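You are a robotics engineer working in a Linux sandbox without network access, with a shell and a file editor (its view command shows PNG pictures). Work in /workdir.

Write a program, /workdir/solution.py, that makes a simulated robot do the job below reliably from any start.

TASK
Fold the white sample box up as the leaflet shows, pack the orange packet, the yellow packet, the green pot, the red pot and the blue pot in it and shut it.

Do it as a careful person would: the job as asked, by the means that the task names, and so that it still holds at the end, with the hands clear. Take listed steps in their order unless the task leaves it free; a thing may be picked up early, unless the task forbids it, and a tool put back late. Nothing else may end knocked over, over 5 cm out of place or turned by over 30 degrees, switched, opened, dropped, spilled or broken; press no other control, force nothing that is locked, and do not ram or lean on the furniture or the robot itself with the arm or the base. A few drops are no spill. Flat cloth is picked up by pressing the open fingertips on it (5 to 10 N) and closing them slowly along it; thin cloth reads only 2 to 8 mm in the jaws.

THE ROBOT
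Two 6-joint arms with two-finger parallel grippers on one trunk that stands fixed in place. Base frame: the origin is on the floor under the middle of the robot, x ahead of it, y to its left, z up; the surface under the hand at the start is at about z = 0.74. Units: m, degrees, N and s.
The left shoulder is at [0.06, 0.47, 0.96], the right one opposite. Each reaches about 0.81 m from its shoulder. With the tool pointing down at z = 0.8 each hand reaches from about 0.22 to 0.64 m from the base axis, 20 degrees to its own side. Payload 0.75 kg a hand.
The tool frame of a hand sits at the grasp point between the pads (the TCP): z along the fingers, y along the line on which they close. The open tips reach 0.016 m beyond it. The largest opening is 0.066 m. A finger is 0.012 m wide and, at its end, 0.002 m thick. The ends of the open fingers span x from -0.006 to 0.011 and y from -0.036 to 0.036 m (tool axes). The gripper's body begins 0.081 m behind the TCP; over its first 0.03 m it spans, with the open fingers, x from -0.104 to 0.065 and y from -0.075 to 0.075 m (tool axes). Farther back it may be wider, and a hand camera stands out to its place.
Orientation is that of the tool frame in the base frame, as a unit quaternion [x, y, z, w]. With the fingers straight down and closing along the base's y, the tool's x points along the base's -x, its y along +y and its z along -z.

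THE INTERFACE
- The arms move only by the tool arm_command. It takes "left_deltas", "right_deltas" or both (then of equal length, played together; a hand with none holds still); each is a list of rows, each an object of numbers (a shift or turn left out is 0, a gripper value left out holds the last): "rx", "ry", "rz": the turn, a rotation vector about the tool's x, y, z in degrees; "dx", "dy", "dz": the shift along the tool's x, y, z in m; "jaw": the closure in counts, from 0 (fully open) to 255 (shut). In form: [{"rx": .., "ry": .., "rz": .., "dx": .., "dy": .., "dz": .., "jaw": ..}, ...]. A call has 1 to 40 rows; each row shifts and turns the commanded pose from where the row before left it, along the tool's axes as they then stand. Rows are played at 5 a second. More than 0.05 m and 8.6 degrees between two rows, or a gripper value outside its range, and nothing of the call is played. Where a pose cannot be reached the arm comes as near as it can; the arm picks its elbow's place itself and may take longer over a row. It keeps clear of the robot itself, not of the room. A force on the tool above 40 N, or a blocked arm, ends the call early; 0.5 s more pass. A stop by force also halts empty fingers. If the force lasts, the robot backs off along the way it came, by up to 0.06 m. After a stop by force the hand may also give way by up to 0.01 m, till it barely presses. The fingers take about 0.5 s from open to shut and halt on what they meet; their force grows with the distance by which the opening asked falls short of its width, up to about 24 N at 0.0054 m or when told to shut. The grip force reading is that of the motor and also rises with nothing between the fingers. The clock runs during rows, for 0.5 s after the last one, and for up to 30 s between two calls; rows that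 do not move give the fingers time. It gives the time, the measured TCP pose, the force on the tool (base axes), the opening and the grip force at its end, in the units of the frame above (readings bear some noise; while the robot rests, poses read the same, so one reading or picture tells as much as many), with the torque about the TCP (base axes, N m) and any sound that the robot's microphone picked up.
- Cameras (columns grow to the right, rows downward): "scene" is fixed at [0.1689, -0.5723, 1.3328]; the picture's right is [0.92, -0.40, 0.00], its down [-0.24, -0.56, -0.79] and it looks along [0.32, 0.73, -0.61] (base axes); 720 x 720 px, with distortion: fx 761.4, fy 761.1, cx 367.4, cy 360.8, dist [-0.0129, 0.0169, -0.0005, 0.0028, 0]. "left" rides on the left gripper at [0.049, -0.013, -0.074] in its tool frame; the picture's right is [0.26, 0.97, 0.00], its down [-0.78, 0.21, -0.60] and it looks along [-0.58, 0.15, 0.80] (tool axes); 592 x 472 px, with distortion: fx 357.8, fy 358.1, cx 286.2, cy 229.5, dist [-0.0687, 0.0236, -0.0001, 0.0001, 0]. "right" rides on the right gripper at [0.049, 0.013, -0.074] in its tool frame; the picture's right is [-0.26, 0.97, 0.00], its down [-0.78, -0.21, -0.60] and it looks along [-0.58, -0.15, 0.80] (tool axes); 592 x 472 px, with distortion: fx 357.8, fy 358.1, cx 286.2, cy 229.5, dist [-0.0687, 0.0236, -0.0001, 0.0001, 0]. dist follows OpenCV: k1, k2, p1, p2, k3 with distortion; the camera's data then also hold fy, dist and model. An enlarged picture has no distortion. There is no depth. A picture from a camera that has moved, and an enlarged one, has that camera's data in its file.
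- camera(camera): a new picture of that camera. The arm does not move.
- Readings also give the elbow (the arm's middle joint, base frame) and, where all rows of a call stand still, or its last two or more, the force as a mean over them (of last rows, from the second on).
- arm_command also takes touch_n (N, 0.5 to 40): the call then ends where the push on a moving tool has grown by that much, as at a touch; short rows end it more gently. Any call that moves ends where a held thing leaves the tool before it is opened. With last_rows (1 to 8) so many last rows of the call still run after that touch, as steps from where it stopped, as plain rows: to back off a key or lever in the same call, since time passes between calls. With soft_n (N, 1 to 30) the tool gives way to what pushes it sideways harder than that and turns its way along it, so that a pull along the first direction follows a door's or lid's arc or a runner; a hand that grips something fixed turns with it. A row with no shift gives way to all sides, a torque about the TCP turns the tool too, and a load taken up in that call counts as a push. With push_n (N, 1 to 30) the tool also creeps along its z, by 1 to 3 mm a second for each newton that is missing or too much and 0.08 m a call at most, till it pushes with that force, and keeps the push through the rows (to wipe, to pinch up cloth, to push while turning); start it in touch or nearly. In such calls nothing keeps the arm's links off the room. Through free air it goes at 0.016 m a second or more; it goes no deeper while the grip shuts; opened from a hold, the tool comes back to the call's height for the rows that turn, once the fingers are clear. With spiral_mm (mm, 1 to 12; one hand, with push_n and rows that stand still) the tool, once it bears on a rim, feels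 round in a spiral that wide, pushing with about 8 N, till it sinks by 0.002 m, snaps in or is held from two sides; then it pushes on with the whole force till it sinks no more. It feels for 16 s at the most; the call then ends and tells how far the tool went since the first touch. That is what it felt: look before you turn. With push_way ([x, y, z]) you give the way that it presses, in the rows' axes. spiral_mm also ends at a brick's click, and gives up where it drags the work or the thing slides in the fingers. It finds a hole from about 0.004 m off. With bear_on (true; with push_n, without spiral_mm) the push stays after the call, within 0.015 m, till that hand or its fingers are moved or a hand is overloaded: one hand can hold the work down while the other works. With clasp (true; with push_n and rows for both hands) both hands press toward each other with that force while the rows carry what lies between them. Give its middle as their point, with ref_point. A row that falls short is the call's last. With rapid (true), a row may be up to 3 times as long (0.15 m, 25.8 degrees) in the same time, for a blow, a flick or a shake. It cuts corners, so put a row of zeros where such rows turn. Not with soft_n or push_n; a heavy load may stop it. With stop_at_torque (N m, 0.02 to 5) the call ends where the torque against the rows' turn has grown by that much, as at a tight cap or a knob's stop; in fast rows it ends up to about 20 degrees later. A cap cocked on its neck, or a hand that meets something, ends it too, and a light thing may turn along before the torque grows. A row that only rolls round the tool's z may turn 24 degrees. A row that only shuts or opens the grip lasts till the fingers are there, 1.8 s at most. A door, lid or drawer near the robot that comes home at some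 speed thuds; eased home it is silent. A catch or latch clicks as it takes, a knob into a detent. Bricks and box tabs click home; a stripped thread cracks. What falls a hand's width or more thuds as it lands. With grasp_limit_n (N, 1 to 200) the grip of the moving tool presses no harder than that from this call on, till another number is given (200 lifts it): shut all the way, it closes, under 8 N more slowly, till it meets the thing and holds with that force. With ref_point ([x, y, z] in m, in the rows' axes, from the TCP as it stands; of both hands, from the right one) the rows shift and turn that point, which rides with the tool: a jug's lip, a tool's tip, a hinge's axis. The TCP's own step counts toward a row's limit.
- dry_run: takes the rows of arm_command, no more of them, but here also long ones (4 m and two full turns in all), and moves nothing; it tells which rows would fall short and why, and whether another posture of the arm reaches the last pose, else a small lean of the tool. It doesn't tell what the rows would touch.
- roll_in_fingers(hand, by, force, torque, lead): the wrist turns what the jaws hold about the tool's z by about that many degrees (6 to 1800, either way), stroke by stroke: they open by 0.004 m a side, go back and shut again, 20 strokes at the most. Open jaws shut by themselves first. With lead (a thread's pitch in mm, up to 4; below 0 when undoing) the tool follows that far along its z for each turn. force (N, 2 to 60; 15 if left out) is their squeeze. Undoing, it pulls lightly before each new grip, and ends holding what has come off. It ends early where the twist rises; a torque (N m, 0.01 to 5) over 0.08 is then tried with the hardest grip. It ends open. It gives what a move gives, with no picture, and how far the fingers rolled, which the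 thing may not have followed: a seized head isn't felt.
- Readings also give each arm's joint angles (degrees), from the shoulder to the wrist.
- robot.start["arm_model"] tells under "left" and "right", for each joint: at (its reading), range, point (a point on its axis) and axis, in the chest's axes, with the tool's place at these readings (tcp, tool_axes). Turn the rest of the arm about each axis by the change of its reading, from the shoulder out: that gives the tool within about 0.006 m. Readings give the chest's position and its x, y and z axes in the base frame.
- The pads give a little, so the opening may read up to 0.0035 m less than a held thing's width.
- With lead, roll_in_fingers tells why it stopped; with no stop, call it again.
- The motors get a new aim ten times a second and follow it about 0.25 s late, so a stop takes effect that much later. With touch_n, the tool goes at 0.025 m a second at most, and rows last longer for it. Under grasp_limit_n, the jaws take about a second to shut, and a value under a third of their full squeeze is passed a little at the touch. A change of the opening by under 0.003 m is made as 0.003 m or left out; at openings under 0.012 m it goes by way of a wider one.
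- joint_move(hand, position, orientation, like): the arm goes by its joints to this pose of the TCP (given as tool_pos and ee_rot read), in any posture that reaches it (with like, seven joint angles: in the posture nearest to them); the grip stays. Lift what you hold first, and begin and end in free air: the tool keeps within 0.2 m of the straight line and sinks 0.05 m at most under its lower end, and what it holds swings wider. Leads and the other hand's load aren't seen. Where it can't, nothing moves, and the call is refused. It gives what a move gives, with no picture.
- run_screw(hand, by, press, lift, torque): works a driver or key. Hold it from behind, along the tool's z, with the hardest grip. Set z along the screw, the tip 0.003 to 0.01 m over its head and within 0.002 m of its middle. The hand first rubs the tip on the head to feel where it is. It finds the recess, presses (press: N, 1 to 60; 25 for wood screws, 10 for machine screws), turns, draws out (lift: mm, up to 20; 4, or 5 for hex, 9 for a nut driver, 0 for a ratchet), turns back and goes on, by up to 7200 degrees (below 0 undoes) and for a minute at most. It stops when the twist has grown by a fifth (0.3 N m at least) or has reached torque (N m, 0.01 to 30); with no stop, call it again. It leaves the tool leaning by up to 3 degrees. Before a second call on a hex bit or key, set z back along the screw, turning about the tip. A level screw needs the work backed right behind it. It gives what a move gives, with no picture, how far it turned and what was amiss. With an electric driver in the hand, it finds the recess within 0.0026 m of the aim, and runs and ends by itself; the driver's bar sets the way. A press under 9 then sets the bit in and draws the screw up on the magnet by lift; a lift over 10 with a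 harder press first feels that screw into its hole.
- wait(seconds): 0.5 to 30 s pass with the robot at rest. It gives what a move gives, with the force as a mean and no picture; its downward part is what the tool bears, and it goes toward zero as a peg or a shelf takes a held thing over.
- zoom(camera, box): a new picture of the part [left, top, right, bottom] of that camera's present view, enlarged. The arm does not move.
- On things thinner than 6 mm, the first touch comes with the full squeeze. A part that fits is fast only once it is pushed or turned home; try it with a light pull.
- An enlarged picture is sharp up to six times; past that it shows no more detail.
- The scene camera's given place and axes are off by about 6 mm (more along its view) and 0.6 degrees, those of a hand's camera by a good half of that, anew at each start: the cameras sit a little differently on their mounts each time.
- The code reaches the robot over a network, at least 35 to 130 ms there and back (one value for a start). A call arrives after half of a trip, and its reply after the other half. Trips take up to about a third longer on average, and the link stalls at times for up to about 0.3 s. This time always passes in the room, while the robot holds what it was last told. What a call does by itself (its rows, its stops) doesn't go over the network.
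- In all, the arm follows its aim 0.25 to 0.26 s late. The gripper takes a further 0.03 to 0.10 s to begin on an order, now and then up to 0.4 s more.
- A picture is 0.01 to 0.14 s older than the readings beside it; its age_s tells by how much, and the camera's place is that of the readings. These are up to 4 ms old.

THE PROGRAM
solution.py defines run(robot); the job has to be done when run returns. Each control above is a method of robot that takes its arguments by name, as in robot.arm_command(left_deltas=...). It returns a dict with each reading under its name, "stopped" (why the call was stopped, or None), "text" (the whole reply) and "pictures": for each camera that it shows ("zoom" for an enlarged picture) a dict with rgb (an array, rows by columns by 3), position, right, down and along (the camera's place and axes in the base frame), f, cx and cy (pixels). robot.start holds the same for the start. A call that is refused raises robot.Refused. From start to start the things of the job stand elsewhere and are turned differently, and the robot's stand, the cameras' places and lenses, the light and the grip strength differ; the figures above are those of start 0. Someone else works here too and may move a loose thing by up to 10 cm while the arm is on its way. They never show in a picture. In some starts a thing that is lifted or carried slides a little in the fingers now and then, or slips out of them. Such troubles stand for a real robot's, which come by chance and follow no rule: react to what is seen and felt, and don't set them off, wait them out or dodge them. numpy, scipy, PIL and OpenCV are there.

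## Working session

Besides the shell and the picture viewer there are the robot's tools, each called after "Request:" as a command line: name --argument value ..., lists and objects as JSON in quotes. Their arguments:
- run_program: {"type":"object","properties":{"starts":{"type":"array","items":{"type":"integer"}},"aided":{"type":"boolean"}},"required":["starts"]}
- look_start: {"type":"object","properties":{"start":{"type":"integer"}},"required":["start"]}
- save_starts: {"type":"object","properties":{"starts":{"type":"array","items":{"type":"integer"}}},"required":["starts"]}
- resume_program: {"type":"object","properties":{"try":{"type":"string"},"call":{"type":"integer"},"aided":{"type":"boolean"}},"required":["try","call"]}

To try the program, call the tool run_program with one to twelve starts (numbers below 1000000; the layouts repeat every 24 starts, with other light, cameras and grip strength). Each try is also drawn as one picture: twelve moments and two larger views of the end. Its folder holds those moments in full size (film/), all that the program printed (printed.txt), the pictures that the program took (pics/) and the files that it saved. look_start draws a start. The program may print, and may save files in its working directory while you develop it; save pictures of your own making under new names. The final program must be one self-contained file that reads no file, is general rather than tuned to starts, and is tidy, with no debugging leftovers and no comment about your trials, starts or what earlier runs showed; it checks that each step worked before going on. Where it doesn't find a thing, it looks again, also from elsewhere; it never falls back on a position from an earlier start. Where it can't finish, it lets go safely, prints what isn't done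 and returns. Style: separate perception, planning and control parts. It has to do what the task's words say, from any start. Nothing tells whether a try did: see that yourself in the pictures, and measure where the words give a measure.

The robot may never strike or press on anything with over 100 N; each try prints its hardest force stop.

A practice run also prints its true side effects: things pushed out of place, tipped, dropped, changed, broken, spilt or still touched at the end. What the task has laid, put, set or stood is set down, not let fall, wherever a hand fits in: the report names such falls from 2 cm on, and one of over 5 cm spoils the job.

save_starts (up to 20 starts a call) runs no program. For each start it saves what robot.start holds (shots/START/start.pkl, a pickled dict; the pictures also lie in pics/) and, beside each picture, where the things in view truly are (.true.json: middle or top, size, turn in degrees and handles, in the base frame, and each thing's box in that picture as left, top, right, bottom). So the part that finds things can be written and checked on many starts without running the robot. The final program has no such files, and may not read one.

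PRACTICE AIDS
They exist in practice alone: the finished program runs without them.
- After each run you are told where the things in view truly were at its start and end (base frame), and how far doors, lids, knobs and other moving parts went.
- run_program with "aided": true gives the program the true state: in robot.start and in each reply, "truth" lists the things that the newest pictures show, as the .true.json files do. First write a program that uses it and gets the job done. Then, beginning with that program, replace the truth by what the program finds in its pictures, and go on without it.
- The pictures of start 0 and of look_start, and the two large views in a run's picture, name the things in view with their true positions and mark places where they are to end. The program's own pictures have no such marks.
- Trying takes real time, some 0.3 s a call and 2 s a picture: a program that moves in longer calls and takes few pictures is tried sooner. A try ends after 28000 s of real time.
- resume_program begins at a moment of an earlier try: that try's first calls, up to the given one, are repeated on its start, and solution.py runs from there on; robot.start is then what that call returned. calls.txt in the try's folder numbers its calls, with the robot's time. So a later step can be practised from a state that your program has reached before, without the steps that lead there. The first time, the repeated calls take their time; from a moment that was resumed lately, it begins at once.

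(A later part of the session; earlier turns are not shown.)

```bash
                view = arm.view_from(viewpoint(hand, (x, y * side, TABLE + height), (370, (y - 220) * side, TABLE)))
                found = best_place([view], best_place([view], Box((360, 60, 0)), 240, 90, 12), 24, 8, 4)
                if Sighting(hand, arm.joints, arm.mount, view, found).fit.shows_box():
                    break
            else:
                raise Setback("the blank is not to be seen")
            box = box if sightings else found
            for goal in survey_poses(hand, box):
                view = arm.view_from(goal)
                sighting = Sighting(hand, arm.joints, arm.mount, view, best_place([view], box, 48, 8, 6))
                print('   sighting', hand, sighting.fit.good.sum(), '%.2f' % sighting.fit.share(sighting.fit.on_table))  #dev
                if sighting.fit.shows_box() and sighting.fit.share(sighting.fit.on_table) > 0.75:
                    sightings.append(sighting)
            self.park(hand)
        errors, place, misfit = calibrate(sightings, box.place)
        print('misfit %.2f' % misfit, place, *errors.values(), sep='\n   ')  #dev
        if misfit > 2.5 or any(sum(s.hand == hand for s in sightings) < 5 for hand in HANDS):
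            raise Setback("the views of the blank disagree")
        for hand in HANDS:
            self.body[hand].errors = errors[hand]
        self.box = Box(place)
        self.place = work_place(self.box)
        gauge(self)  #dev

    def look(self, hand, eye, target):
        """Brings the estimate of the box up to date, with further views from elsewhere if need be."""
        views = []
        for swing, height in ((0, 250), (45, 260), (-45, 300)):
            aim = apply(self.box.frame(), [target + turn(Z, swing) @ np.subtract(eye, target) * [1, 1, 0] + height * Z, target])
            views.append(self.body[hand].view_from(viewpoint(hand, *aim)))
            fit = track(views, self.box, self.unsure)
            if not fit.shows_box():
                views = views[-1:]
                fit = track(views, self.box, self.unsure, 130, 30, 8)
            seen(self, hand, views, fit)  #dev
            if fit.shows_box():
                self.box = self.box.changed(place=fit.box.place)
                if all(fit.shows(name) for name in self.unsure):
                    self.box, self.unsure = fit.box, {}
                    return
        raise Setback("the box is not clearly seen")

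    def note_items(self, view):
        found = {name: find_item(view, name, self.box) for name in HUES}
        found = {name: item for name, item in found.items() if item and np.linalg.norm(item.point - view.pose[:3, 3]) < 450}
        self.items |= found
        seen_items(self, found, view)  #dev
        return found

    def search(self, names):
        """Looks over the table till all these items are found."""
        missing = set(names) - set(self.items)
        for x, y in ((540, 230), (540, 80), (540, -70), (540, -220), (400, 200), (400, 50), (400, -100), (400, -250),
                     (640, 150), (640, -150), (500, 350), (280, 150), (280, -150)):
            if missing:
                hand = "left" if y > 0 else "right"
                self.park(OTHER[hand])
                eye = np.array([x, y, TABLE + 270]) + 130 * unit((SHOULDER[hand] - [x, y, 0]) * [1, 1, 0])
                missing -= set(self.note_items(self.body[hand].view_from(viewpoint(hand, eye, (x, y, TABLE)))))
        if missing:
            raise Setback("not to be seen: " + ", ".join(missing))

    def others(self, name):
        return [item for item in self.items.values() if item.name != name]

    # ---------------------------------------------------------------------------- folding

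    def fold_up(self, name, want, hands):
        """Works on a crease till its panel stays up at about the wanted angle."""
        overfold = want / 0.65 + 18
        for _ in range(10):
            hand = plan_fold(self.box, name, hands, self.items.values()).hand
            self.park(OTHER[hand])
            self.look(hand, *crease_watch(hand, name))
            angle = self.box.angles[name]
            if angle > want - 4:
                return
            fold = Fold(self.body[hand], plan_fold(self.box, name, [hand], self.items.values()), PANELS[name].depth, max(angle, 0))
            print(name, hand, 'along %d lean %d' % (fold.straddle.along, fold.straddle.lean))  #dev
            self.unsure[name] = (max(angle - 25, -2.5), 115)
            if angle < 7:
                fold.prise()
            elif angle < 32:
                fold.roll_up()
            else:
                overfold += (want - angle) / 0.65 * (angle > 60)
                fold.press_over(min(overfold, 172))
        raise Setback(f"the {name} does not stay up")

    def fold_far_side(self):
        self.search(HUES)
        self.fold_up("far side", 82, HANDS)

    def make_room(self):
        """Moves items off the work place, and slides the box there."""
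        for _ in range(12):
            item = max(self.items.values(), key=lambda item: item.point[0] if overlap(item, self.place) > 0 else 0)
            if overlap(item, self.place) <= 0:
                return self.bring_to_place(6, 2.5)
            spot = spot_aside(item, self.place, self.others(item.name))
            self.carry(plan_shifting(item, self.box, self.others(item.name), lambda hand: spot), 10)
        raise Setback("the work place does not get clear")

    def bring_to_place(self, tolerance=12, askew=6):
        for _ in range(4):
            if np.linalg.norm(self.box.place[:2] - self.place[:2]) < tolerance and abs(self.box.place[2] - self.place[2]) < askew:
                return
            hand = plan_haul(self.box, self.place)[0].hand
            self.park(OTHER[hand])
            self.look(hand, *crease_watch(hand, "far side"))
            start, end = plan_haul(self.box, self.place)
            print('haul', start.hand, start.along, start.lean, self.box.place, self.place)  #dev
            self.park(OTHER[start.hand])
            self.unsure["far side"] = (55, 110)
            haul(self.body[start.hand], start, end, self.box.angles["far side"])
            self.box = self.box.changed(place=self.place)
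            self.look(start.hand, *crease_watch(start.hand, "far side"))
        raise Setback("the box does not come to the work place")

    def fold_near_side(self):
        self.bring_to_place()
        self.fold_up("near side", 82, ["left"])
        if self.box.angles["far side"] < 76:
            self.fold_up("far side", 82, HANDS)

    def fold_ears(self, hand, end, want, top, pin):
        """One hand swings both ears of an end in, while the other holds the box down."""
        arm, holder = self.body[hand], self.body[OTHER[hand]]
        watch = (0, 190 * OWN_SIDE[hand], 0), (0, 90 * OWN_SIDE[hand], 20)
        self.bring_to_place(16, 8)
        self.park(holder.hand)
        self.look(hand, *watch)
        for stroke in range(7):
            names = [name for name in (f"far {end} ear", f"near {end} ear") if self.box.angles[name] < want]
            if not names:
                break
            if not holder.push.any():
                holder.pin(self.box.frame() @ pin, OPEN)
                say(holder, 'pin', self.box.frame())  #dev
            angle = self.box.angles[names[0]]
            self.unsure[names[0]] = (max(angle - 25, 0), 120)
            swing_ear(arm, self.box, names[0], top + (want + 3 - angle) / 0.68 * (angle > want - 20))
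            self.look(hand, *watch)
        else:
            raise Setback(f"the {end} ears do not stay in")
        if holder.push.any():
            holder.lift_off()

    def fold_back_ears(self):
        v = 110 if self.box.angles["front wall"] < 10 else 25
        self.fold_ears("right", "back", 86, 163, tool_at([0, v, CARD], pointing_down(90, 20, -90)))

    def fold_front_ears(self):
        self.fold_ears("left", "front", 58, 122, tool_at([0, -135, CARD], pointing_down(-90, 20, 90)))

    def lock_front(self):
        """Raises the front wall, rolls the inner wall down and presses its tabs home."""
        arm, holder = self.body["left"], self.body["right"]
        watch = (-90, 70, 0), (0, 100, 20)
        if self.box.angles["front wall"] < 10:
            self.bring_to_place(16, 8)
        self.park("right")
        for _ in range(12):
            self.look("left", *watch)
            angles = [self.box.angles[name] for name in FRONT]
            if angles[0] > 84 and sum(angles) > 255:
                break
            edge = on_inner_wall(angles, PANELS["inner wall"].depth)
            if angles[0] < 20 and edge[1] < 15:
                fold = Fold(arm, Straddle("left", self.box.crease("wall top")), PANELS["wall top"].depth, 8 * (edge[1] > 3.5))
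                self.unsure |= {"wall top": (0, 50)}
                fold.roll_up() if fold.angle else fold.prise()
                continue
            if not holder.push.any():
                holder.pin(self.box.frame() @ tool_at([0, -45, CARD], pointing_down(0, 40, 90)), 0)
                say(holder, 'pin', self.box.frame())  #dev
            if angles[0] < 25:
                self.unsure |= {"front wall": (0, 60), "wall top": (10, 70)}
                crease_front(arm, self.box)
                continue
            self.unsure |= {"front wall": (30, 97.5), "wall top": (30, 97.5), "inner wall": (0, 90)}
            clicks = self.body.clicks
            roll_in(arm, self.box)
            if self.body.clicks < clicks + 2:
                press_tabs_home(arm, self.box)
            if self.body.clicks > clicks:
                self.box = self.box.changed({name: 90 for name in CREASES if name in FRONT or "side" in name or "front ear" in name})
                self.unsure = {"front wall": (50, 95)}
        else:
            raise Setback("the front wall does not lock")
        if holder.push.any():
            holder.lift_off()

    def fold_lid_edges(self):
        for name, want in (("near wing", 92), ("far wing", 92), ("flap", 84)):
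            self.bring_to_place()
            self.fold_up(name, want, ["right"])
        self.unsure |= dict.fromkeys(("far back ear", "near back ear"), (60, 115))
        self.fold_back_ears()

    # ---------------------------------------------------------------------------- packing

    def carry(self, carry, height):
        """Takes an item, after a last look at it from close by, and sets it down where planned."""
        if carry is None:
            raise Setback("an item is out of reach")
        arm, item = self.body[carry.hand], carry.item
        print('carry', item.name, carry.hand, 'offset %d lean %d cost %.0f' % (carry.offset, carry.lean, carry.cost), item.point, '->', apply(inv(self.box.frame()), carry.goal.point), '%.0f' % wrap(carry.goal.yaw + carry.offset))  #dev
        self.park(OTHER[carry.hand])
        hover = within_reach(carry.hand, raised(carry.pose_at(item), 65) @ pose([0, 0, -25]))
        del self.items[item.name]
        found = self.note_items(arm.view_from(hover)).get(item.name)
        if found is None:
            return self.search([item.name])
        turned = 0 if item.round else (found.yaw - item.yaw + 90) % 180 - 90
        if np.linalg.norm(found.point - item.point) > 10 or abs(turned) > 10:
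            return
        carry.item = Item(item.name, found.point, item.yaw + turned)
        del self.items[item.name]
        take(arm, carry)
        deliver(arm, carry, height)
        self.items[item.name] = carry.goal

    def look_inside(self):
        """Sees where the items in the box lie; those that are not seen there count as not found."""
        missing = {name for name, item in self.items.items() if packed(self.box, item, -15)}
        for eye in ((0, 70, 0), (-70, 20, 0), (50, 60, 0)):
            self.park("right")
            self.look("left", eye, (0, 0, 0))
            missing -= set(self.note_items(self.body["left"].view()))
            if not missing:
                return
        self.items = {name: item for name, item in self.items.items() if name not in missing}

    def pack(self):
        self.items = {}
        for _ in range(16):
            self.search(HUES)
            self.look_inside()
            loose = [item for item in self.items.values() if not packed(self.box, item, -2)]
            if loose:
                item = min(loose, key=lambda item: item.point[1])
                others = self.others(item.name)
                self.carry(plan_packing(item, self.box, others)
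                           or plan_shifting(item, self.box, others, lambda hand: staging_point(self.box, hand)), 66)
            elif len(self.items) == len(HUES):
                return
        raise Setback("the items do not all get into the box")

    # --------------------------------------------------------------------------- shutting

    def shut(self):
        left, right = self.body["left"], self.body["right"]
        watch = (-110, -140, 0), (0, -150, 20)
        for _ in range(6):
            self.park("left")
            self.look("right", *(watch if self.box.angles["back wall"] < 45 else ((-110, -60, 0), (0, -30, 40))))
            back, lid = (self.box.angles[name] for name in BACK)
            if back > 84 and back + lid > 175:
                return self.park("right")
            left.pin(from_front(self.box, 77, 51, 42, 8), 40, 18)
            say(left, 'pin', self.box.frame())  #dev
            if back < 12:
                self.unsure |= {"back wall": (0, 45), "flap": (50, 105)}
                crease_back(right, self.box)
                left.lift_off()
                continue
            self.unsure |= {"back wall": (20, 95), "lid": (0, 95)}
            bring_lid_over(right, self.box)
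            tuck_flap(self.body, self.box)
            self.box = self.box.changed({"back wall": 90, "lid": 90, "flap": 88})
        raise Setback("the lid does not stay shut")

    # ------------------------------------------------------------------------- recovering

    def let_go(self):
        """Opens the fingers a little and lifts both hands clear."""
        for arm in self.body.arms.values():
            for _ in range(3):
                try:
                    height = max(0, TABLE + 150 - arm.goal[2, 3])
                    arm.leave(To(width=min(arm.opening + 12, OPEN), push=0, rows=3), within_reach(arm.hand, raised(arm.goal, height)),
                              speed=80, grip=FULL_GRIP)
                    break
                except Setback:
                    continue

    def attempt(self, step, tries=5):
        """Takes a step up again after a setback. Returns what kept it from being done, if anything."""
        for _ in range(tries):
            try:
                return step()
            except Setback as setback:
                trouble = str(setback)
                print('SETBACK', self.body.calls, trouble[:200])  #dev
                self.let_go()
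        return trouble


def run(robot):
    job = Job(robot)
    steps = job.steps()
    steps = dev_begin(job, steps)  #dev
    for number, (name, step) in enumerate(steps):
        trouble = job.attempt(step)
        if trouble:
            print(f"Stopped, because {trouble}. Not done: " + "; ".join(name for name, _ in steps[number:]))
            return
        dev_step(job, step)  #dev
    print("The box is folded, packed and shut.")
E
cat > p/90_dev.py <<'E'

import pickle, json, os, sys, time, glob
np.set_printoptions(suppress=True,linewidth=200,precision=2)
TN={'left side':'far side','right side':'near side','left front ear':'far front ear','right front ear':'near front ear','left back ear':'far back ear','right back ear':'near back ear','lid flap':'flap','left lid wing':'far wing','right lid wing':'near wing'}
SHORT={'far side':'SF','near side':'SN','far front ear':'EFF','near front ear':'ENF','far back ear':'EFB','near back ear':'ENB','front wall':'FW','wall top':'WT','inner wall':'IW','back wall':'BW','lid':'LID','flap':'FL','far wing':'WF','near wing':'WN'}
DEV=dict(n=0,gauge=np.eye(4),resume=None,stop=None,t0=time.time())
def debug_reply(b,name):
    extra=[l for l in b.reply['text'].split('\n') if not l.startswith(('t:','left_','right_','chest')) and 'joints allow' not in l]
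    if extra and name=='arm_command': print('   TEXT',b.calls,[e[:200] for e in extra])
def true_parts(reply):
    return {TN.get(t['name'][17:],t['name'][17:]) or 'floor':t for t in reply.get('truth') or [] if t['name'].startswith('white sample box') and 'inside' not in t['name']}
def true_box(reply,prior):
    P=true_parts(reply); box=prior.changed({k:t['now'] for k,t in P.items() if 'now' in t})
    if 'floor' not in P: return box
    f=P['floor']; p0=np.array([f['centre'][0]*1000,f['centre'][1]*1000,wrap(f['yaw']-180)])
    PV={'lid':(0,-129.5),'flap':(0,-282.5),'front wall':(0,81.5),'back wall':(0,-81.5),'wall top':(0,129.6),'inner wall':(0,136.4),'far side':(101.5,0),'near side':(-101.5,0)}
    def res(p):
        b=box.changed(place=p); out=[p-p0]
        for k,uv in PV.items():
            if k in P: out.append(apply(b.frame(k),[*uv,1.5])[:2]-np.array(P[k]['pivot'][:2])*1000)
        return np.concatenate(out)
    return box.changed(place=least_squares(res,p0).x)
def angles_text(reply):
    P=true_parts(reply); f=P.get('floor')
    return ' '.join('%s=%.0f'%(SHORT[k],t['now']) for k,t in P.items() if 'now' in t and abs(t['now'])>1.5)+(' @%.0f,%.0f,%.0f,%.0f'%(f['centre'][0]*1000,f['centre'][1]*1000,f['centre'][2]*1000-740,wrap(f['yaw']-180))+(' tilt%d'%f['tilt'] if f['tilt'] else '') if f else '')
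def say(a,tag,F,side=0):
    R=F[:3,:3].T
    print('  . %-8s'%tag,a.hand[0],'tip',apply(inv(F)@a.pose,fingertip(side,a.opening)).round(1),'miss',(R@a.miss()).round(0),'F',(R@a.force).round(0),'w%.1f g%.0f'%(a.opening,a.grip),angles_text(a.body.reply))
def keep(view,tag,**k):
    DEV['n']+=1; name='%03d_%s'%(DEV['n'],tag); cv2.imwrite('s'+name+'.jpg',view.shot['rgb'][:,:,::-1])
    shot={k:v for k,v in view.shot.items()}; shot['rgb']=cv2.imencode('.png',shot['rgb'])[1]
    pickle.dump(dict(shot=shot,pose=view.pose,gauge=DEV['gauge'],**k),open('v'+name+'.pkl','wb')); return name
def glance(a,tag,box):
    keep(a.view(),'g'+tag,truth=a.body.reply.get('truth'),box=(box.place,box.angles))
    for h in HANDS: say(a.body[h],tag,box.frame())
def gauge(job):
    if 'floor' in true_parts(job.body.robot.start):
        t=true_box(job.body.robot.start,job.box); DEV['gauge']=job.box.frame()@inv(t.frame()); print('gauge',job.box.place-t.place)
def seen(job,hand,views,fit):
    r=job.body.reply; P=true_parts(r); t=true_box(r,fit.box); G=DEV['gauge']@t.frame(); tp=np.r_[G[:2,3],bearing(G[:,0])]
    name=keep(views[-1],'look',truth=r.get('truth'),box=(job.box.place,job.box.angles),unsure=dict(job.unsure),nviews=len(views))
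    print('LOOK',name[:3],hand[0],'c%d'%job.body.calls,fit.good.sum(),'%.2f'%fit.share(fit.on_table),'' if fit.shows_box() else 'LOST',fit.box.place.round(0),'err',(fit.box.place-tp).round(1) if 'floor' in P else '',
          ' '.join('%s%s=%.0f(%s)'%('*?'[not fit.shows(k)] if k in job.unsure else '',SHORT[k],fit.box.angles[k],'%.0f'%t.angles[k] if k in P else '-') for k in CREASES if k in job.unsure or abs(fit.box.angles[k]-t.angles[k])>4))
def seen_items(job,found,view):
    T={t['name']:t for t in job.body.reply.get('truth') or []}; out=[]
    name=keep(view,'items',truth=job.body.reply.get('truth'),box=(job.box.place,job.box.angles))
    for n,it in found.items():
        out.append('%s %s'%(n[0],it.point[:2].round(0))+(' err %s%s'%((it.point-apply(DEV['gauge'],1000*np.array(T[n]['centre'])))[:2].round(1),'' if it.round else ' %.0f'%(wrap(2*(it.yaw-T[n]['yaw']))/2)) if n in T else ''))
    print('  items',name[:3],' | '.join(out))
def dev_begin(job,steps):
    if DEV['resume']:
        run,name=DEV['resume']; st=pickle.load(open(glob.glob('/workdir/runs/%s*/%s.pkl'%(run,name))[0],'rb'))
        for h in HANDS: job.body[h].__dict__.update(st['arms'][h])
        job.body.calls=st['calls']; job.body.clicks=st['clicks']; job.box=Box(*st['box']); job.place=st['place']; job.unsure=st['unsure']; DEV['gauge']=st['gauge']
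        job.items={n:Item(n,*k) for n,k in st['items'].items()}
        steps=steps[[s.__name__ for _,s in steps].index(name)+1:]
    if DEV['stop']: steps=steps[:[s.__name__ for _,s in steps].index(DEV['stop'])+1]
    return steps
def dev_step(job,step):
    b=job.body
    pickle.dump(dict(arms={h:{k:v for k,v in b[h].__dict__.items() if k!='body'} for h in HANDS},calls=b.calls,clicks=b.clicks,box=(job.box.place,job.box.angles),place=job.place,unsure=job.unsure,gauge=DEV['gauge'],items={n:(i.point,i.yaw) for n,i in job.items.items()}),open(step.__name__+'.pkl','wb'))
    print('== DONE',step.__name__,'call',b.calls,'t %.0f real %.0f'%(b.reply.get('t',0),time.time()-DEV['t0']))
E
cat > p/mk.sh <<'E'
#!/bin/bash
# mk.sh [stop-step|-] [run step]
cd /workdir/p; cat [1-8]*.py 90_dev.py > ../solution.py
[ -n "$1" ] && [ "$1" != - ] && echo "DEV['stop']='$1'" >> ../solution.py
[ -n "$2" ] && echo "DEV['resume']=('$2','$3')" >> ../solution.py && grep "DONE $3" ../runs/$2*/out.txt
cat >> ../solution.py <<'EE'

_run=run
def run(robot):
    import sys, traceback
    out=sys.stdout; sys.stdout=open('out.txt','w',buffering=1)
    try: _run(robot)
    except Exception: traceback.print_exc(file=sys.stdout,limit=-4)
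    sys.stdout.close(); sys.stdout=out
EE
python3 -m py_compile ../solution.py
E
cd p; ./mk.sh fold_near_side; cat > /tmp/m.py <<'E'
exec(open('/workdir/solution.py').read())
L=pickle.load(open('/workdir/dev/layouts.pkl','rb'))
for s,(p,it) in L.items():
    t0=time.time(); box=Box(p); items={k:Item(k,[x,y,740],yaw) for k,(x,y,yaw) in it.items()}; place=work_place(box)
    f=plan_fold(box,'far side',HANDS,items.values()); st=f.at(-1,-9.5,3,-6,66); out=['F %s %d %d s%d c%d'%(f.hand[0],f.along,f.lean,strain(f.hand,st),clearance(st,66,items.values())[0])]
    box=box.changed({'far side':82}); a,b=plan_haul(box,place); out.append('H %s s%d'%(a.hand[0],max(strain(a.hand,k.holding(22,82)) for k in (a,b))))
    oth=lambda n:[i for i in items.values() if i.name!=n]
    for i in sorted(items.values(),key=lambda i:-i.point[0]):
        if overlap(i,place)>0:
            sp=spot_aside(i,place,oth(i.name)); c=plan_shifting(i,box,oth(i.name),lambda h:sp); out.append('%s>%d,%d(%s)'%(i.name[0],sp[0],sp[1]-i.point[1],c and '%d'%c.cost)); items[i.name]=c.goal if c else i
    box=Box(place,{k:90 for k in CREASES if k not in BACK}); out.append('Y%d |'%place[1])
    for n in range(9):
        loose=[i for i in items.values() if not packed(box,i,-2)]
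        if not loose: break
        i=min(loose,key=lambda i:i.point[1]); c=plan_packing(i,box,oth(i.name)); tag=''
        if c is None: c=plan_shifting(i,box,oth(i.name),lambda h:staging_point(box,h)); tag='S'
        if c is None: out.append('FAIL '+i.name); break
        items[i.name]=c.goal; out.append('%s%s:%s%d,%d'%(tag,i.name[0],c.hand[0],c.lean,c.cost))
    print(s,' '.join(out),'%.0fs'%(time.time()-t0))
E
python3 /tmp/m.py
```

```text
0 F l 28 -4 s-27 c4 H l s-14 y>559,0(8) Y90 | y:r24,10 So:r42,24 o:r24,5 b:l12,1 r:l18,4 g:l24,16 2s
1 F l 0 -20 s-16 c8 H l s-18 Y0 | y:r24,6 o:r24,29 b:l12,-2 r:l0,-1 g:l0,1 2s
2 F r 0 0 s-51 c5 H r s-18 b>545,0(6) r>543,0(2) o>540,0(3) g>512,0(0) Y0 | y:r0,-4 o:r12,0 b:l24,30 r:l12,0 g:l0,1 3s
3 F l 0 -4 s-15 c16 H l s-14 Y90 | y:r24,0 o:l24,12 b:l18,3 r:l18,4 g:l6,10 1s
4 F l 14 -24 s10 c4 H l s-8 y>567,0(5) Y90 | y:r24,0 So:r36,17 o:r6,0 Sb:l36,10 r:l18,0 b:l0,-1 g:l6,2 3s
5 F r 0 4 s-15 c22 H r s-13 b>544,0(5) o>549,0(2) y>564,0(1) Y6 | y:r0,-4 o:r6,0 b:r24,13 r:l18,-1 g:l18,7 3s
6 F l 56 -24 s-17 c9 H l s-14 Y7 | y:r18,0 So:r42,24 o:r0,-1 Sb:l42,19 r:l24,0 b:l0,-1 g:l0,1 2s
7 F l 0 0 s-37 c22 H l s-14 Y90 | o:r24,0 Sy:r36,11 y:r6,0 b:l18,0 r:l0,-1 g:l0,1 2s
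8 F l -42 -8 s-22 c4 H l s-14 o>512,-15(1) Y90 | o:r6,0 y:r24,0 b:l24,0 r:l6,0 g:l0,1 2s
9 F l 42 0 s-46 c7 H l s-14 b>545,0(1) o>540,0(10) Y90 | y:r24,11 o:l24,34 b:l18,4 r:l24,16 g:l24,16 2s
10 F r -56 24 s0 c22 H l s-1 o>551,0(2) Y90 | o:r6,0 y:r24,27 b:l24,20 r:l18,2 g:l6,2 1s
11 F l 0 -8 s15 c22 H l s2 Y90 | Sy:r36,10 y:r6,0 So:r48,24 o:r24,0 b:l24,1 r:l24,4 g:l6,2 1s
12 F l 0 -24 s-15 c9 H l s-14 b>545,0(6) o>563,0(6) y>501,0(2) Y90 | y:r6,0 o:r24,0 b:l24,11 r:l12,1 g:l0,1 2s
13 F l 28 0 s-14 c6 H l s-14 y>477,-15(0) Y90 | y:r6,-1 o:r24,0 b:r24,5 r:l18,0 g:l0,0 2s
14 F r 0 16 s-21 c21 H l s-18 b>558,0(0) o>543,0(6) r>547,0(5) y>540,0(3) Y0 | b:r0,-5 y:r0,0 o:r24,23 r:l24,7 g:l0,22 3s
15 F l 28 -12 s-19 c3 H l s-22 Y90 | o:r6,0 y:r24,15 Sb:l42,12 r:l24,1 g:l12,1 Sb:l0,0 Sb:l0,0 Sb:l0,0 Sb:l0,0 5s
16 F r -56 12 s-21 c4 H l s-18 y>563,0(2) g>503,0(0) Y0 | y:r6,-3 o:r24,18 Sb:l30,30 r:l12,-2 b:l0,-1 g:l0,1 3s
17 F r -56 24 s-8 c-1 H l s0 Y51 | y:r18,-1 o:r24,5 Sb:l42,13 r:l24,0 g:l12,0 b:l0,1 2s
18 F r 0 16 s-29 c18 H r s18 o>567,0(5) Y58 | y:r18,-1 o:r12,0 b:r24,5 r:l18,0 g:l0,-1 2s
19 F r -42 20 s-15 c22 H l s11 Y90 | y:r24,0 So:r36,15 o:r6,0 Sb:l30,10 r:l18,0 b:l0,-1 g:l0,2 2s
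20 F l 28 -24 s-4 c4 H l s-14 Y90 | Sy:r36,16 y:r6,0 So:l42,31 b:l18,0 r:l12,0 o:l0,3 g:l0,6 3s
21 F r 0 0 s-64 c6 H r s-18 y>538,-15(3) o>557,0(2) g>536,0(1) Y0 | y:r0,-4 o:r6,4 b:r12,2 r:l18,6 g:l0,0 3s
22 F r 0 4 s-28 c22 H r s-14 o>545,0(10) y>547,0(3) Y6 | y:r0,-4 o:r24,6 b:l24,1 r:l0,-1 g:l0,1 3s
23 F l 28 0 s-39 c6 H l s-14 o>554,0(6) r>546,0(2) g>546,0(0) b>543,0(6) Y90 | y:r6,0 o:r24,0 b:l24,23 r:l12,1 g:l0,1 3s
```

Request:
run_program --starts '[21,11]' --aided true

```text
start 21: the program ran to its end; ended at 605 s after 348 calls; force stops 0; side effects: none; picture: runs/070_start21/film.png
truly, at the start (base frame, m): white sample box middle [0.311, -0.069, 0.741], turned 144.0 degrees; orange packet middle [0.505, -0.167, 0.75], turned 13.0 degrees; white sample box inside top [0.31, -0.07, 0.743], turned 144.0 degrees; yellow packet middle [0.526, -0.285, 0.75], turned 125.0 degrees; green pot middle [0.504, 0.138, 0.75], turned -106.0 degrees; red pot middle [0.541, 0.044, 0.75], turned -96.0 degrees; blue pot middle [0.553, -0.097, 0.75], turned -89.0 degrees; white sample box left back ear middle [0.35, -0.228, 0.741], turned to 0.0 degrees (shut 90.0, open 0.0); white sample box left lid wing middle [0.28, -0.306, 0.741], turned to 0.0 degrees (shut 90.0, open 0.0); white sample box back wall middle [0.249, -0.154, 0.741], turned to -0.0 degrees (shut 90.0, open 0.0); white sample box left side middle [0.412, -0.143, 0.741], turned to 0.0 degrees (shut 90.0, open 0.0); white sample box lid middle [0.189, -0.235, 0.741], turned to -0.0 degrees (shut 90.0, open 0.0); white sample box right front ear middle [0.273, 0.092, 0.741], turned to -0.0 degrees (shut 90.0, open 0.0); white sample box right side middle [0.21, 0.006, 0.741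], turned to 0.0 degrees (shut 90.0, open 0.0); white sample box front wall middle [0.374, 0.017, 0.741], turned to -0.0 degrees (shut 90.0, open 0.0); white sample box wall top middle [0.39, 0.039, 0.741], turned to -0.0 degrees (shut 90.0, open 0.0)
truly, at the end (base frame, m): white sample box middle [0.415, -0.01, 0.742], turned 177.0 degrees; orange packet middle [0.562, -0.171, 0.75], turned 22.0 degrees; white sample box inside top [0.415, -0.011, 0.743], turned 177.0 degrees; yellow packet middle [0.542, -0.307, 0.75], turned 120.0 degrees; green pot middle [0.541, 0.154, 0.75], turned -100.0 degrees; red pot middle [0.548, 0.042, 0.75], turned -95.0 degrees; blue pot middle [0.553, -0.097, 0.75], turned -89.0 degrees; white sample box front wall middle [0.42, 0.096, 0.742], turned to 0.0 degrees (shut 90.0, open 0.0); white sample box left side middle [0.52, -0.015, 0.765], turned to 81.8 degrees (shut 90.0, open 0.0); white sample box right side middle [0.31, -0.004, 0.765], turned to 81.9 degrees (shut 90.0, open 0.0); white sample box left front ear middle [0.525, 0.093, 0.765], turned to 0.2 degrees (shut 90.0, open 0.0); white sample box right front ear middle [0.316, 0.103, 0.765], turned to -0.2 degrees (shut 90.0, open 0.0); white sample box wall top middle [0.422, 0.123, 0.742], turned to -0.0 degrees (shut 90.0, open 0.0); white sample box inner wall middle [0.423, 0.15, 0.742], turned to -0.0 degrees (shut 90.0, open 0.0); white sample box back wall middle [0.41, -0.115, 0.742], turned to -0.0 degrees (shut 90.0, open 0.0); white sample box left back ear middle [0.515, -0.12, 0.765], turned to 0.1 degrees (shut 90.0, open 0.0)
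truly, parts that move: white sample box left back ear turns from 90 (shut) to 0 (open) degrees: 0 at the start, -10.4 to 0.1 on the way, 0.1 at the end; white sample box left lid wing turns from 90 (shut) to 0 (open) degrees: 0 at the start, 0 to 0 on the way, 0 at the end; white sample box back wall turns from 90 (shut) to 0 (open) degrees: -0 at the start, -0.6 to -0 on the way, -0 at the end; white sample box left side turns from 90 (shut) to 0 (open) degrees: 0 at the start, 0 to 140.9 on the way, 81.8 at the end; white sample box lid turns from 90 (shut) to 0 (open) degrees: -0 at the start, -0 to 0.1 on the way, 0 at the end; white sample box right front ear turns from 90 (shut) to 0 (open) degrees: -0 at the start, -8.6 to 0.3 on the way, -0.2 at the end; white sample box right side turns from 90 (shut) to 0 (open) degrees: 0 at the start, 0 to 138.6 on the way, 81.9 at the end; white sample box front wall turns from 90 (shut) to 0 (open) degrees: -0 at the start, -0 to 0.3 on the way, 0 at the end

start 11: the program ran to its end; ended at 385 s after 218 calls; force stops 0; side effects: none; picture: runs/070_start11/film.png
truly, at the start (base frame, m): white sample box middle [0.409, 0.186, 0.741], turned 147.0 degrees; orange packet middle [0.573, 0.002, 0.75], turned -102.0 degrees; white sample box inside top [0.408, 0.184, 0.743], turned 147.0 degrees; yellow packet middle [0.614, -0.086, 0.75], turned 14.0 degrees; green pot middle [0.633, 0.3, 0.75], turned -56.0 degrees; red pot middle [0.65, 0.208, 0.75], turned -102.0 degrees; blue pot middle [0.621, 0.125, 0.75], turned 23.0 degrees; white sample box left lid wing middle [0.393, -0.053, 0.741], turned to 0.0 degrees (shut 90.0, open 0.0); white sample box front wall middle [0.466, 0.275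, 0.741], turned to -0.0 degrees (shut 90.0, open 0.0); white sample box wall top middle [0.481, 0.298, 0.741], turned to -0.0 degrees (shut 90.0, open 0.0); white sample box lid flap middle [0.245, -0.068, 0.741], turned to 0.0 degrees (shut 90.0, open 0.0); white sample box inner wall middle [0.496, 0.32, 0.741], turned to -0.0 degrees (shut 90.0, open 0.0); white sample box lid middle [0.297, 0.012, 0.741], turned to -0.0 degrees (shut 90.0, open 0.0); white sample box right front ear middle [0.362, 0.344, 0.741], turned to -0.0 degrees (shut 90.0, open 0.0); white sample box right side middle [0.303, 0.254, 0.741], turned to 0.0 degrees (shut 90.0, open 0.0); white sample box left back ear middle [0.458, 0.029, 0.741], turned to 0.0 degrees (shut 90.0, open 0.0)
truly, at the end (base frame, m): white sample box middle [0.398, 0.088, 0.742], turned -180.0 degrees; orange packet middle [0.573, 0.002, 0.75], turned -102.0 degrees; white sample box inside top [0.398, 0.087, 0.743], turned -180.0 degrees; yellow packet middle [0.614, -0.086, 0.75], turned 14.0 degrees; green pot middle [0.633, 0.3, 0.75], turned -56.0 degrees; red pot middle [0.65, 0.208, 0.75], turned -102.0 degrees; blue pot middle [0.621, 0.125, 0.75], turned 23.0 degrees; white sample box left side middle [0.504, 0.088, 0.765], turned to 80.0 degrees (shut 90.0, open 0.0); white sample box front wall middle [0.398, 0.194, 0.742], turned to 0.1 degrees (shut 90.0, open 0.0); white sample box left front ear middle [0.508, 0.196, 0.764], turned to -9.3 degrees (shut 90.0, open 0.0); white sample box wall top middle [0.398, 0.221, 0.742], turned to -0.0 degrees (shut 90.0, open 0.0); white sample box right side middle [0.279, 0.088, 0.758], turned to 42.6 degrees (shut 90.0, open 0.0); white sample box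 right front ear middle [0.279, 0.195, 0.758], turned to 0.2 degrees (shut 90.0, open 0.0); white sample box inner wall middle [0.398, 0.248, 0.742], turned to -0.0 degrees (shut 90.0, open 0.0); white sample box back wall middle [0.398, -0.018, 0.742], turned to -0.0 degrees (shut 90.0, open 0.0); white sample box left back ear middle [0.508, -0.016, 0.764], turned to -9.5 degrees (shut 90.0, open 0.0)
truly, parts that move: white sample box left lid wing turns from 90 (shut) to 0 (open) degrees: 0 at the start, 0 to 0.1 on the way, 0.1 at the end; white sample box front wall turns from 90 (shut) to 0 (open) degrees: -0 at the start, -0.3 to 0.3 on the way, 0.1 at the end; white sample box wall top turns from 90 (shut) to 0 (open) degrees: -0 at the start, -0 to -0 on the way, -0 at the end; white sample box lid flap turns from 90 (shut) to 0 (open) degrees: 0 at the start, 0 to 0 on the way, 0 at the end; white sample box inner wall turns from 90 (shut) to 0 (open) degrees: -0 at the start, -0 to -0 on the way, -0 at the end; white sample box lid turns from 90 (shut) to 0 (open) degrees: -0 at the start, -0 to 0.1 on the way, 0 at the end; white sample box right front ear turns from 90 (shut) to 0 (open) degrees: -0 at the start, -0 to 0.2 on the way, 0.2 at the end; white sample box right side turns from 90 (shut) to 0 (open) degrees: 0 at the start, 0 to 76.9 on the way, 42.6 at the end
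```

```bash
cd /workdir; grep -v '^  \. ' runs/070_start21/out.txt | cut -c1-210
```

```text
   sighting left 214 0.97
   sighting left 215 0.96
   sighting left 155 0.90
   sighting left 139 0.93
   sighting left 116 0.87
   sighting left 132 0.98
   sighting left 118 0.91
   sighting right 182 0.95
   sighting right 175 0.97
   sighting right 230 0.99
   sighting right 173 0.98
   sighting right 69 0.97
   sighting right 85 0.55
   sighting right 109 0.98
misfit 0.83
   [308.85 -66.98 -35.58]
   [ 1.02 -0.19 -0.17 -2.52  2.22  0.04 -2.29 -2.14  2.04 -0.3  -0.21 -0.13  1.17  3.09 -0.37]
   [-0.49  0.09 -0.06  3.17 -0.84  3.22  1.85  2.72 -2.16 -0.38  0.11  0.18 -1.16 -3.09  1.73]
gauge [-2.28  1.74  0.62]
== DONE survey call 36 t 58 real 43
  items 001 
  items 002 r [538.  46.] err [ 0.7 -2.2] | b [553. -97.] err [ 2.2 -4.6]
  items 003 r [538.  47.] err [ 0.9 -0.8] | b [552. -94.] err [ 1. -1.]
  items 004 o [ 505. -165.] err [ 1.  -1.4] 1 | y [ 527. -282.] err [ 0.8 -1.5] 1
  items 005 g [503. 140.] err [ 3.3 -1.7] | r [541.  45.] err [ 3.4 -3.2]
LOOK 006 r c51 141 0.94  [309. -67. -36.] err [-0.2  0.3 -0.1] 
far side right along 0 lean 0
   level -1.94 floor 4.00 table 0.93
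LOOK 007 r c67 143 0.96  [309. -67. -35.] err [ 0.5 -0.4  0.1] *SF=11(14)
far side right along 0 lean 0
LOOK 008 r c85 139 0.95  [308. -66. -36.] err [0.2 0.3 0.1] *SF=16(41)
far side right along 0 lean 0
LOOK 009 r c100 84 0.58  [296. -57. -36.] err [-10.9   8.2   0. ] ?SF=17(70)
LOOK 010 r c102 282 0.91  [307. -65. -36.] err [-0.3  0.2 -0.1] *SF=69(70)
far side right along 0 lean 0
   TEXT 115 ['stopped in row 11 (right hand): the held thing left the tool; the commanded pose is now the measured one']
   REANCHOR True False
LOOK 011 r c120 122 0.88  [291. -55. -35.] err [-0.8  1.1 -0.3] *SF=76(78)
far side right along 0 lean 0
LOOK 012 r c132 122 0.84  [287. -53. -34.] err [-0.6  0.5 -0.2] *SF=82(84)
== DONE fold_far_side call 132 t 0 real 191
carry yellow packet right offset 180 lean 0 cost 3 [ 526.88 -282.46  740.  ] -> [345.82 -61.76   0.  ] -54
  items 013 y [ 526. -282.] err [-0.1 -1.4] 1
carry orange packet right offset 0 lean 6 cost 2 [ 504.73 -164.54  740.  ] -> [286.32  58.44   0.  ] 14
  items 014 o [ 506. -165.] err [ 2.3 -1.5] 0
carry green pot left offset 330 lean 0 cost 0 [502.76 140.13 740.  ] -> [ 69.54 297.83   0.  ] -32
  items 015 g [501. 141.] err [ 1.6 -0.8]
LOOK 016 r c178 124 0.85  [287. -53. -34.] err [-0.3  0.3 -0.1] 
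haul right -50.0 24 [287.02 -53.19 -33.92] [378.   0.   0.]
LOOK 017 r c190 144 0.93  [377.   1.  -0.] err [-0.1 -0.1  0.2] *SF=81(82)
== DONE make_room call 190 t 0 real 244
LOOK 018 l c193 199 0.99  [377.   1.  -0.] err [-0.5  0.4  0.1] 
near side left along 0 lean 16
   level 0.74 floor 3.45 table 3.52
LOOK 019 l c213 204 0.99  [379.   1.  -0.] err [-0.5  0.1 -0.1] *SN=0(0)
near side left along 0 lean 16
   level -0.92 floor 3.38 table 1.49
LOOK 020 l c233 207 0.98  [382.   1.  -0.] err [-0.4  0.7  0. ] *SN=0(0)
near side left along 0 lean 16
   level -1.45 floor 3.28 table 0.57
LOOK 021 l c251 208 0.99  [386.   0.  -1.] err [-0.1  0.8 -0.1] *SN=1(0)
near side left along 0 lean 16
   level -1.81 floor 3.42 table 0.60
LOOK 022 l c267 210 1.00  [390.  -1.  -1.] err [-0.3  0.5 -0.1] *SN=0(0)
near side left along 0 lean 20
   level -1.39 floor 3.75 table 1.16
LOOK 023 l c285 206 0.99  [394.  -1.  -0.] err [-0.4  0.6 -0.1] *SN=6(5)
near side left along 0 lean 20
   level -1.07 floor 3.69 table 1.14
LOOK 024 l c301 203 0.98  [398.  -0.   0.] err [-0.4  0.4 -0. ] *SN=16(16)
near side left along 0 lean 20
LOOK 025 l c321 204 1.00  [399.  -0.   0.] err [-0.2  0.2 -0. ] *SN=42(43)
near side left along 0 lean 20
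   TEXT 329 ['stopped in row 7 (left hand): the held thing left the tool; the commanded pose is now the measured one']
   REANCHOR True False
LOOK 026 l c334 127 0.62  [420.  -8.  -4.] err [10.4 -2.7 -2.4] ?SN=46(70)
LOOK 027 l c336 364 0.96  [409.  -5.  -2.] err [-0.4  0.1 -0.1] *SN=69(70)
near side left along 0 lean 24
LOOK 028 l c348 198 0.98  [413.  -7.  -2.] err [ 0.5  0.3 -0.2] *SN=80(82)
== DONE fold_near_side call 348 t 0 real 453
The box is folded, packed and shut.
```

```bash
cd /workdir; grep -v 'sighting\|items' runs/070_start11/out.txt | cut -c1-200 | tail -75
```

```text
misfit 0.68
   [404.16 184.84 -32.88]
   [ 0.76  0.    0.35 -2.29  1.3  -0.16  1.5  -3.74 -2.8  -0.13 -0.18 -0.15  1.24  2.1   2.65]
   [-0.2   0.07 -0.08  0.54  1.44 -0.51  1.79  3.3   1.29  0.06 -0.   -0.05 -1.22 -2.1   0.37]
gauge [-4.88 -1.07 -0.12]
== DONE survey call 36 t 58 real 43
LOOK 003 l c42 129 0.83  [404. 184. -33.] err [-0.6 -0.8  0.1] 
far side left along 0 lean -8
  . B        l tip [-13.8   0.2   4.1] miss [ 3. -0.  0.] F [12. -1. 31.] w64.6 g0  @408,186,1,-33
   level -1.17 floor 4.14 table 1.33
  . pinch    l tip [-15.2   0.4   4.1] miss [ 3. -0.  0.] F [11. -0. 35.] w60.8 g10  @407,187,1,-33
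  . roll14   l tip [-15.8   0.7   5. ] miss [ 4. -0. -1.] F [ 5. -1. 20.] w59.6 g9 SF=20 @407,187,1,-33
  . roll24   l tip [-15.6   0.4   4.9] miss [ 4. -0. -1.] F [ 5. -0. 26.] w58.4 g5 SF=33 @407,187,1,-33
LOOK 004 l c61 131 0.86  [402. 186. -33.] err [-0.  -0.3  0. ] *SF=11(14)
far side left along 0 lean -8
  . pinch    l tip [-14.   -0.4   4.4] miss [ 1.  0. -1.] F [12. -1. 32.] w59.6 g8 SF=12 @406,188,1,-33
   TEXT 72 ['left hand out of reach, approached as far as the arm can: row 3 (row 3: joint 6 at its end (1 is at the shoulder); short by 0.007 m and 3.0 degrees)']
SETBACK 72 a pose was out of reach
LOOK 005 l c79 138 0.94  [384. 194. -31.] err [-0.4 -0.6 -0. ] *SF=15(26)
far side left along 0 lean -12
  . pinch    l tip [-14.6  -0.5   4.6] miss [ 3.  0. -0.] F [ 8. -0. 28.] w55.2 g9 SF=27 @389,196,1,-31
   TEXT 93 ['left hand out of reach, approached as far as the arm can: row 2 (row 2: joint 6 at its end (1 is at the shoulder); short by 0.007 m and 2.0 degrees)']
SETBACK 93 a pose was out of reach
LOOK 006 l c100 151 0.95  [362. 202. -29.] err [-1.3 -1.   0.1] *SF=9(38)
far side left along 0 lean 0
  . pinch    l tip [-12.7  -0.4   3.9] miss [ 4.  0. -0.] F [ 5. -1. 35.] w50.8 g0 SF=38 @368,204,1,-29
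   TEXT 114 ["left hand out of reach, approached as far as the arm can: row 1 (row 1: the arm can't take that pose from this posture; short by 0.004 m and 2.0 degrees)"]
SETBACK 114 a pose was out of reach
LOOK 007 l c121 142 0.96  [336. 217. -27.] err [-1.4 -1.2  0.1] *SF=47(48)
far side left along 0 lean 0
  . to144 w13.2 l tip [-20.9  -1.4   5.8] miss [-3.  1. -3.] F [ 2.  0. 23.] w14.4 g5 SF=137 EFB=-5 EFF=-5 @343,219,1,-27
LOOK 008 l c133 62 0.50 LOST [323. 219. -24.] err [-14.6   0.2   2.6] ?SF=55(77)
LOOK 009 l c135 170 0.59  [329. 217. -25.] err [-8.5 -1.6  1.5] *SF=66(77)
far side left along 0 lean 0
  . to168 w4.5 l tip [-16.2  -1.6  11.4] miss [-8.  2. -9.] F [ 9. -1. 24.] w7.4 g11 SF=146 EFB=-20 EFF=-20 @342,220,1,-27
LOOK 010 l c149 74 0.63  [326. 218. -25.] err [-10.   -1.9   1.5] *SF=72(84) EFF=0(-5) EFB=0(-5)
far side left along 0 lean 0
  . to172 w2.9 l tip [-14.8  -1.9  12.6] miss [ -9.   2. -10.] F [ 9. -1. 24.] w5.6 g15 SF=147 EFB=-25 EFF=-24 @340,221,1,-27
LOOK 011 l c160 82 0.73  [327. 219. -25.] err [-7.4 -2.1  0.8] *SF=79(86) EFF=0(-9) EFB=0(-10)
== DONE fold_far_side call 160 t 0 real 208
LOOK 012 l c162 83 0.73  [328. 220. -26.] err [-6.2 -1.9  0.6] SF=80(86) EFF=0(-9) EFB=0(-10)
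haul left 0.0 -16 [327.92 219.53 -25.61] [378.  90.   0.]
  . hauled   l tip [ 4.9  0.4 25.1] miss [-1. -0.  0.] F [-5.  4.  1.] w2.0 g20 SF=80 EFB=-10 EFF=-9 @384,94,3,0
LOOK 013 l c171 160 0.99  [380.  93.  -1.] err [ 0.5 -0.2 -0.1] *SF=80(80) EFF=0(-9) EFB=0(-10)
== DONE make_room call 171 t 0 real 221
LOOK 014 l c173 168 0.98  [380.  93.  -1.] err [ 0.2 -0.3 -0.1] EFF=0(-9) EFB=0(-10)
near side left along 0 lean 0
  . B        l tip [-11.   -0.2   5. ] miss [-0.  0. -2.] F [ 6. -2. 27.] w65.0 g0 SF=80 @385,94,1,0
   level -3.06 floor 5.00 table 1.04
  . pinch    l tip [-11.5   0.2   5.1] miss [ 1. -0. -3.] F [ 8. -5. 32.] w58.8 g9 SF=80 @385,94,1,0
  . roll14   l tip [-14.9   2.2   5.4] miss [ 8. -2. -2.] F [ 7. -5. 15.] w49.8 g0 SF=80 @390,91,1,0
  . roll24   l tip [-15.    2.2   5.5] miss [ 4. -2. -3.] F [ 7. -3. 27.] w48.8 g0 SF=80 @390,91,1,0
LOOK 015 l c189 163 0.96  [386.  90.  -0.] err [-0.  -0.6  0. ] EFF=0(-9) EFB=0(-10) *SN=1(1)
near side left along 0 lean 0
  . B        l tip [-10.7  -0.3   5. ] miss [-0.  0. -2.] F [ 5. -1. 29.] w64.8 g0 SF=80 @391,91,1,0
   level -5.95 floor 5.01 table -2.07
  . pinch    l tip [-11.   -0.2   4.8] miss [ 0.  0. -2.] F [ 5.  1. 30.] w58.4 g9 SF=80 @392,91,1,0
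  . roll14   l tip [-14.5   1.3   5.3] miss [ 4. -1. -2.] F [ 7. -5. 14.] w56.0 g10 SN=25 SF=80 @396,89,1,0
  . roll24   l tip [-14.4   1.3   5.6] miss [ 3. -1. -2.] F [ 4. -0. 26.] w54.8 g6 SN=36 SF=80 @396,89,1,0
LOOK 016 l c204 176 0.99  [391.  88.  -0.] err [ 0.3 -0.1 -0.1] EFF=0(-9) EFB=0(-10) *SN=15(16)
near side left along 0 lean 0
  . pinch    l tip [-14.3  -0.2   5. ] miss [ 0.  0. -2.] F [ 4. -1. 25.] w59.2 g9 SN=16 SF=80 @397,89,1,0
  . roll46   l tip [-13.9  -0.7   6.1] miss [ 1.  1. -1.] F [10. -8. 24.] w47.6 g5 SN=77 SF=80 @397,89,1,0
LOOK 017 l c218 225 0.95  [394.  87.  -0.] err [ 0.9 -0.4 -0.1] EFF=0(-9) EFB=0(-10) *SN=109(43)
== DONE fold_near_side call 218 t 0 real 287
The box is folded, packed and shut.
```

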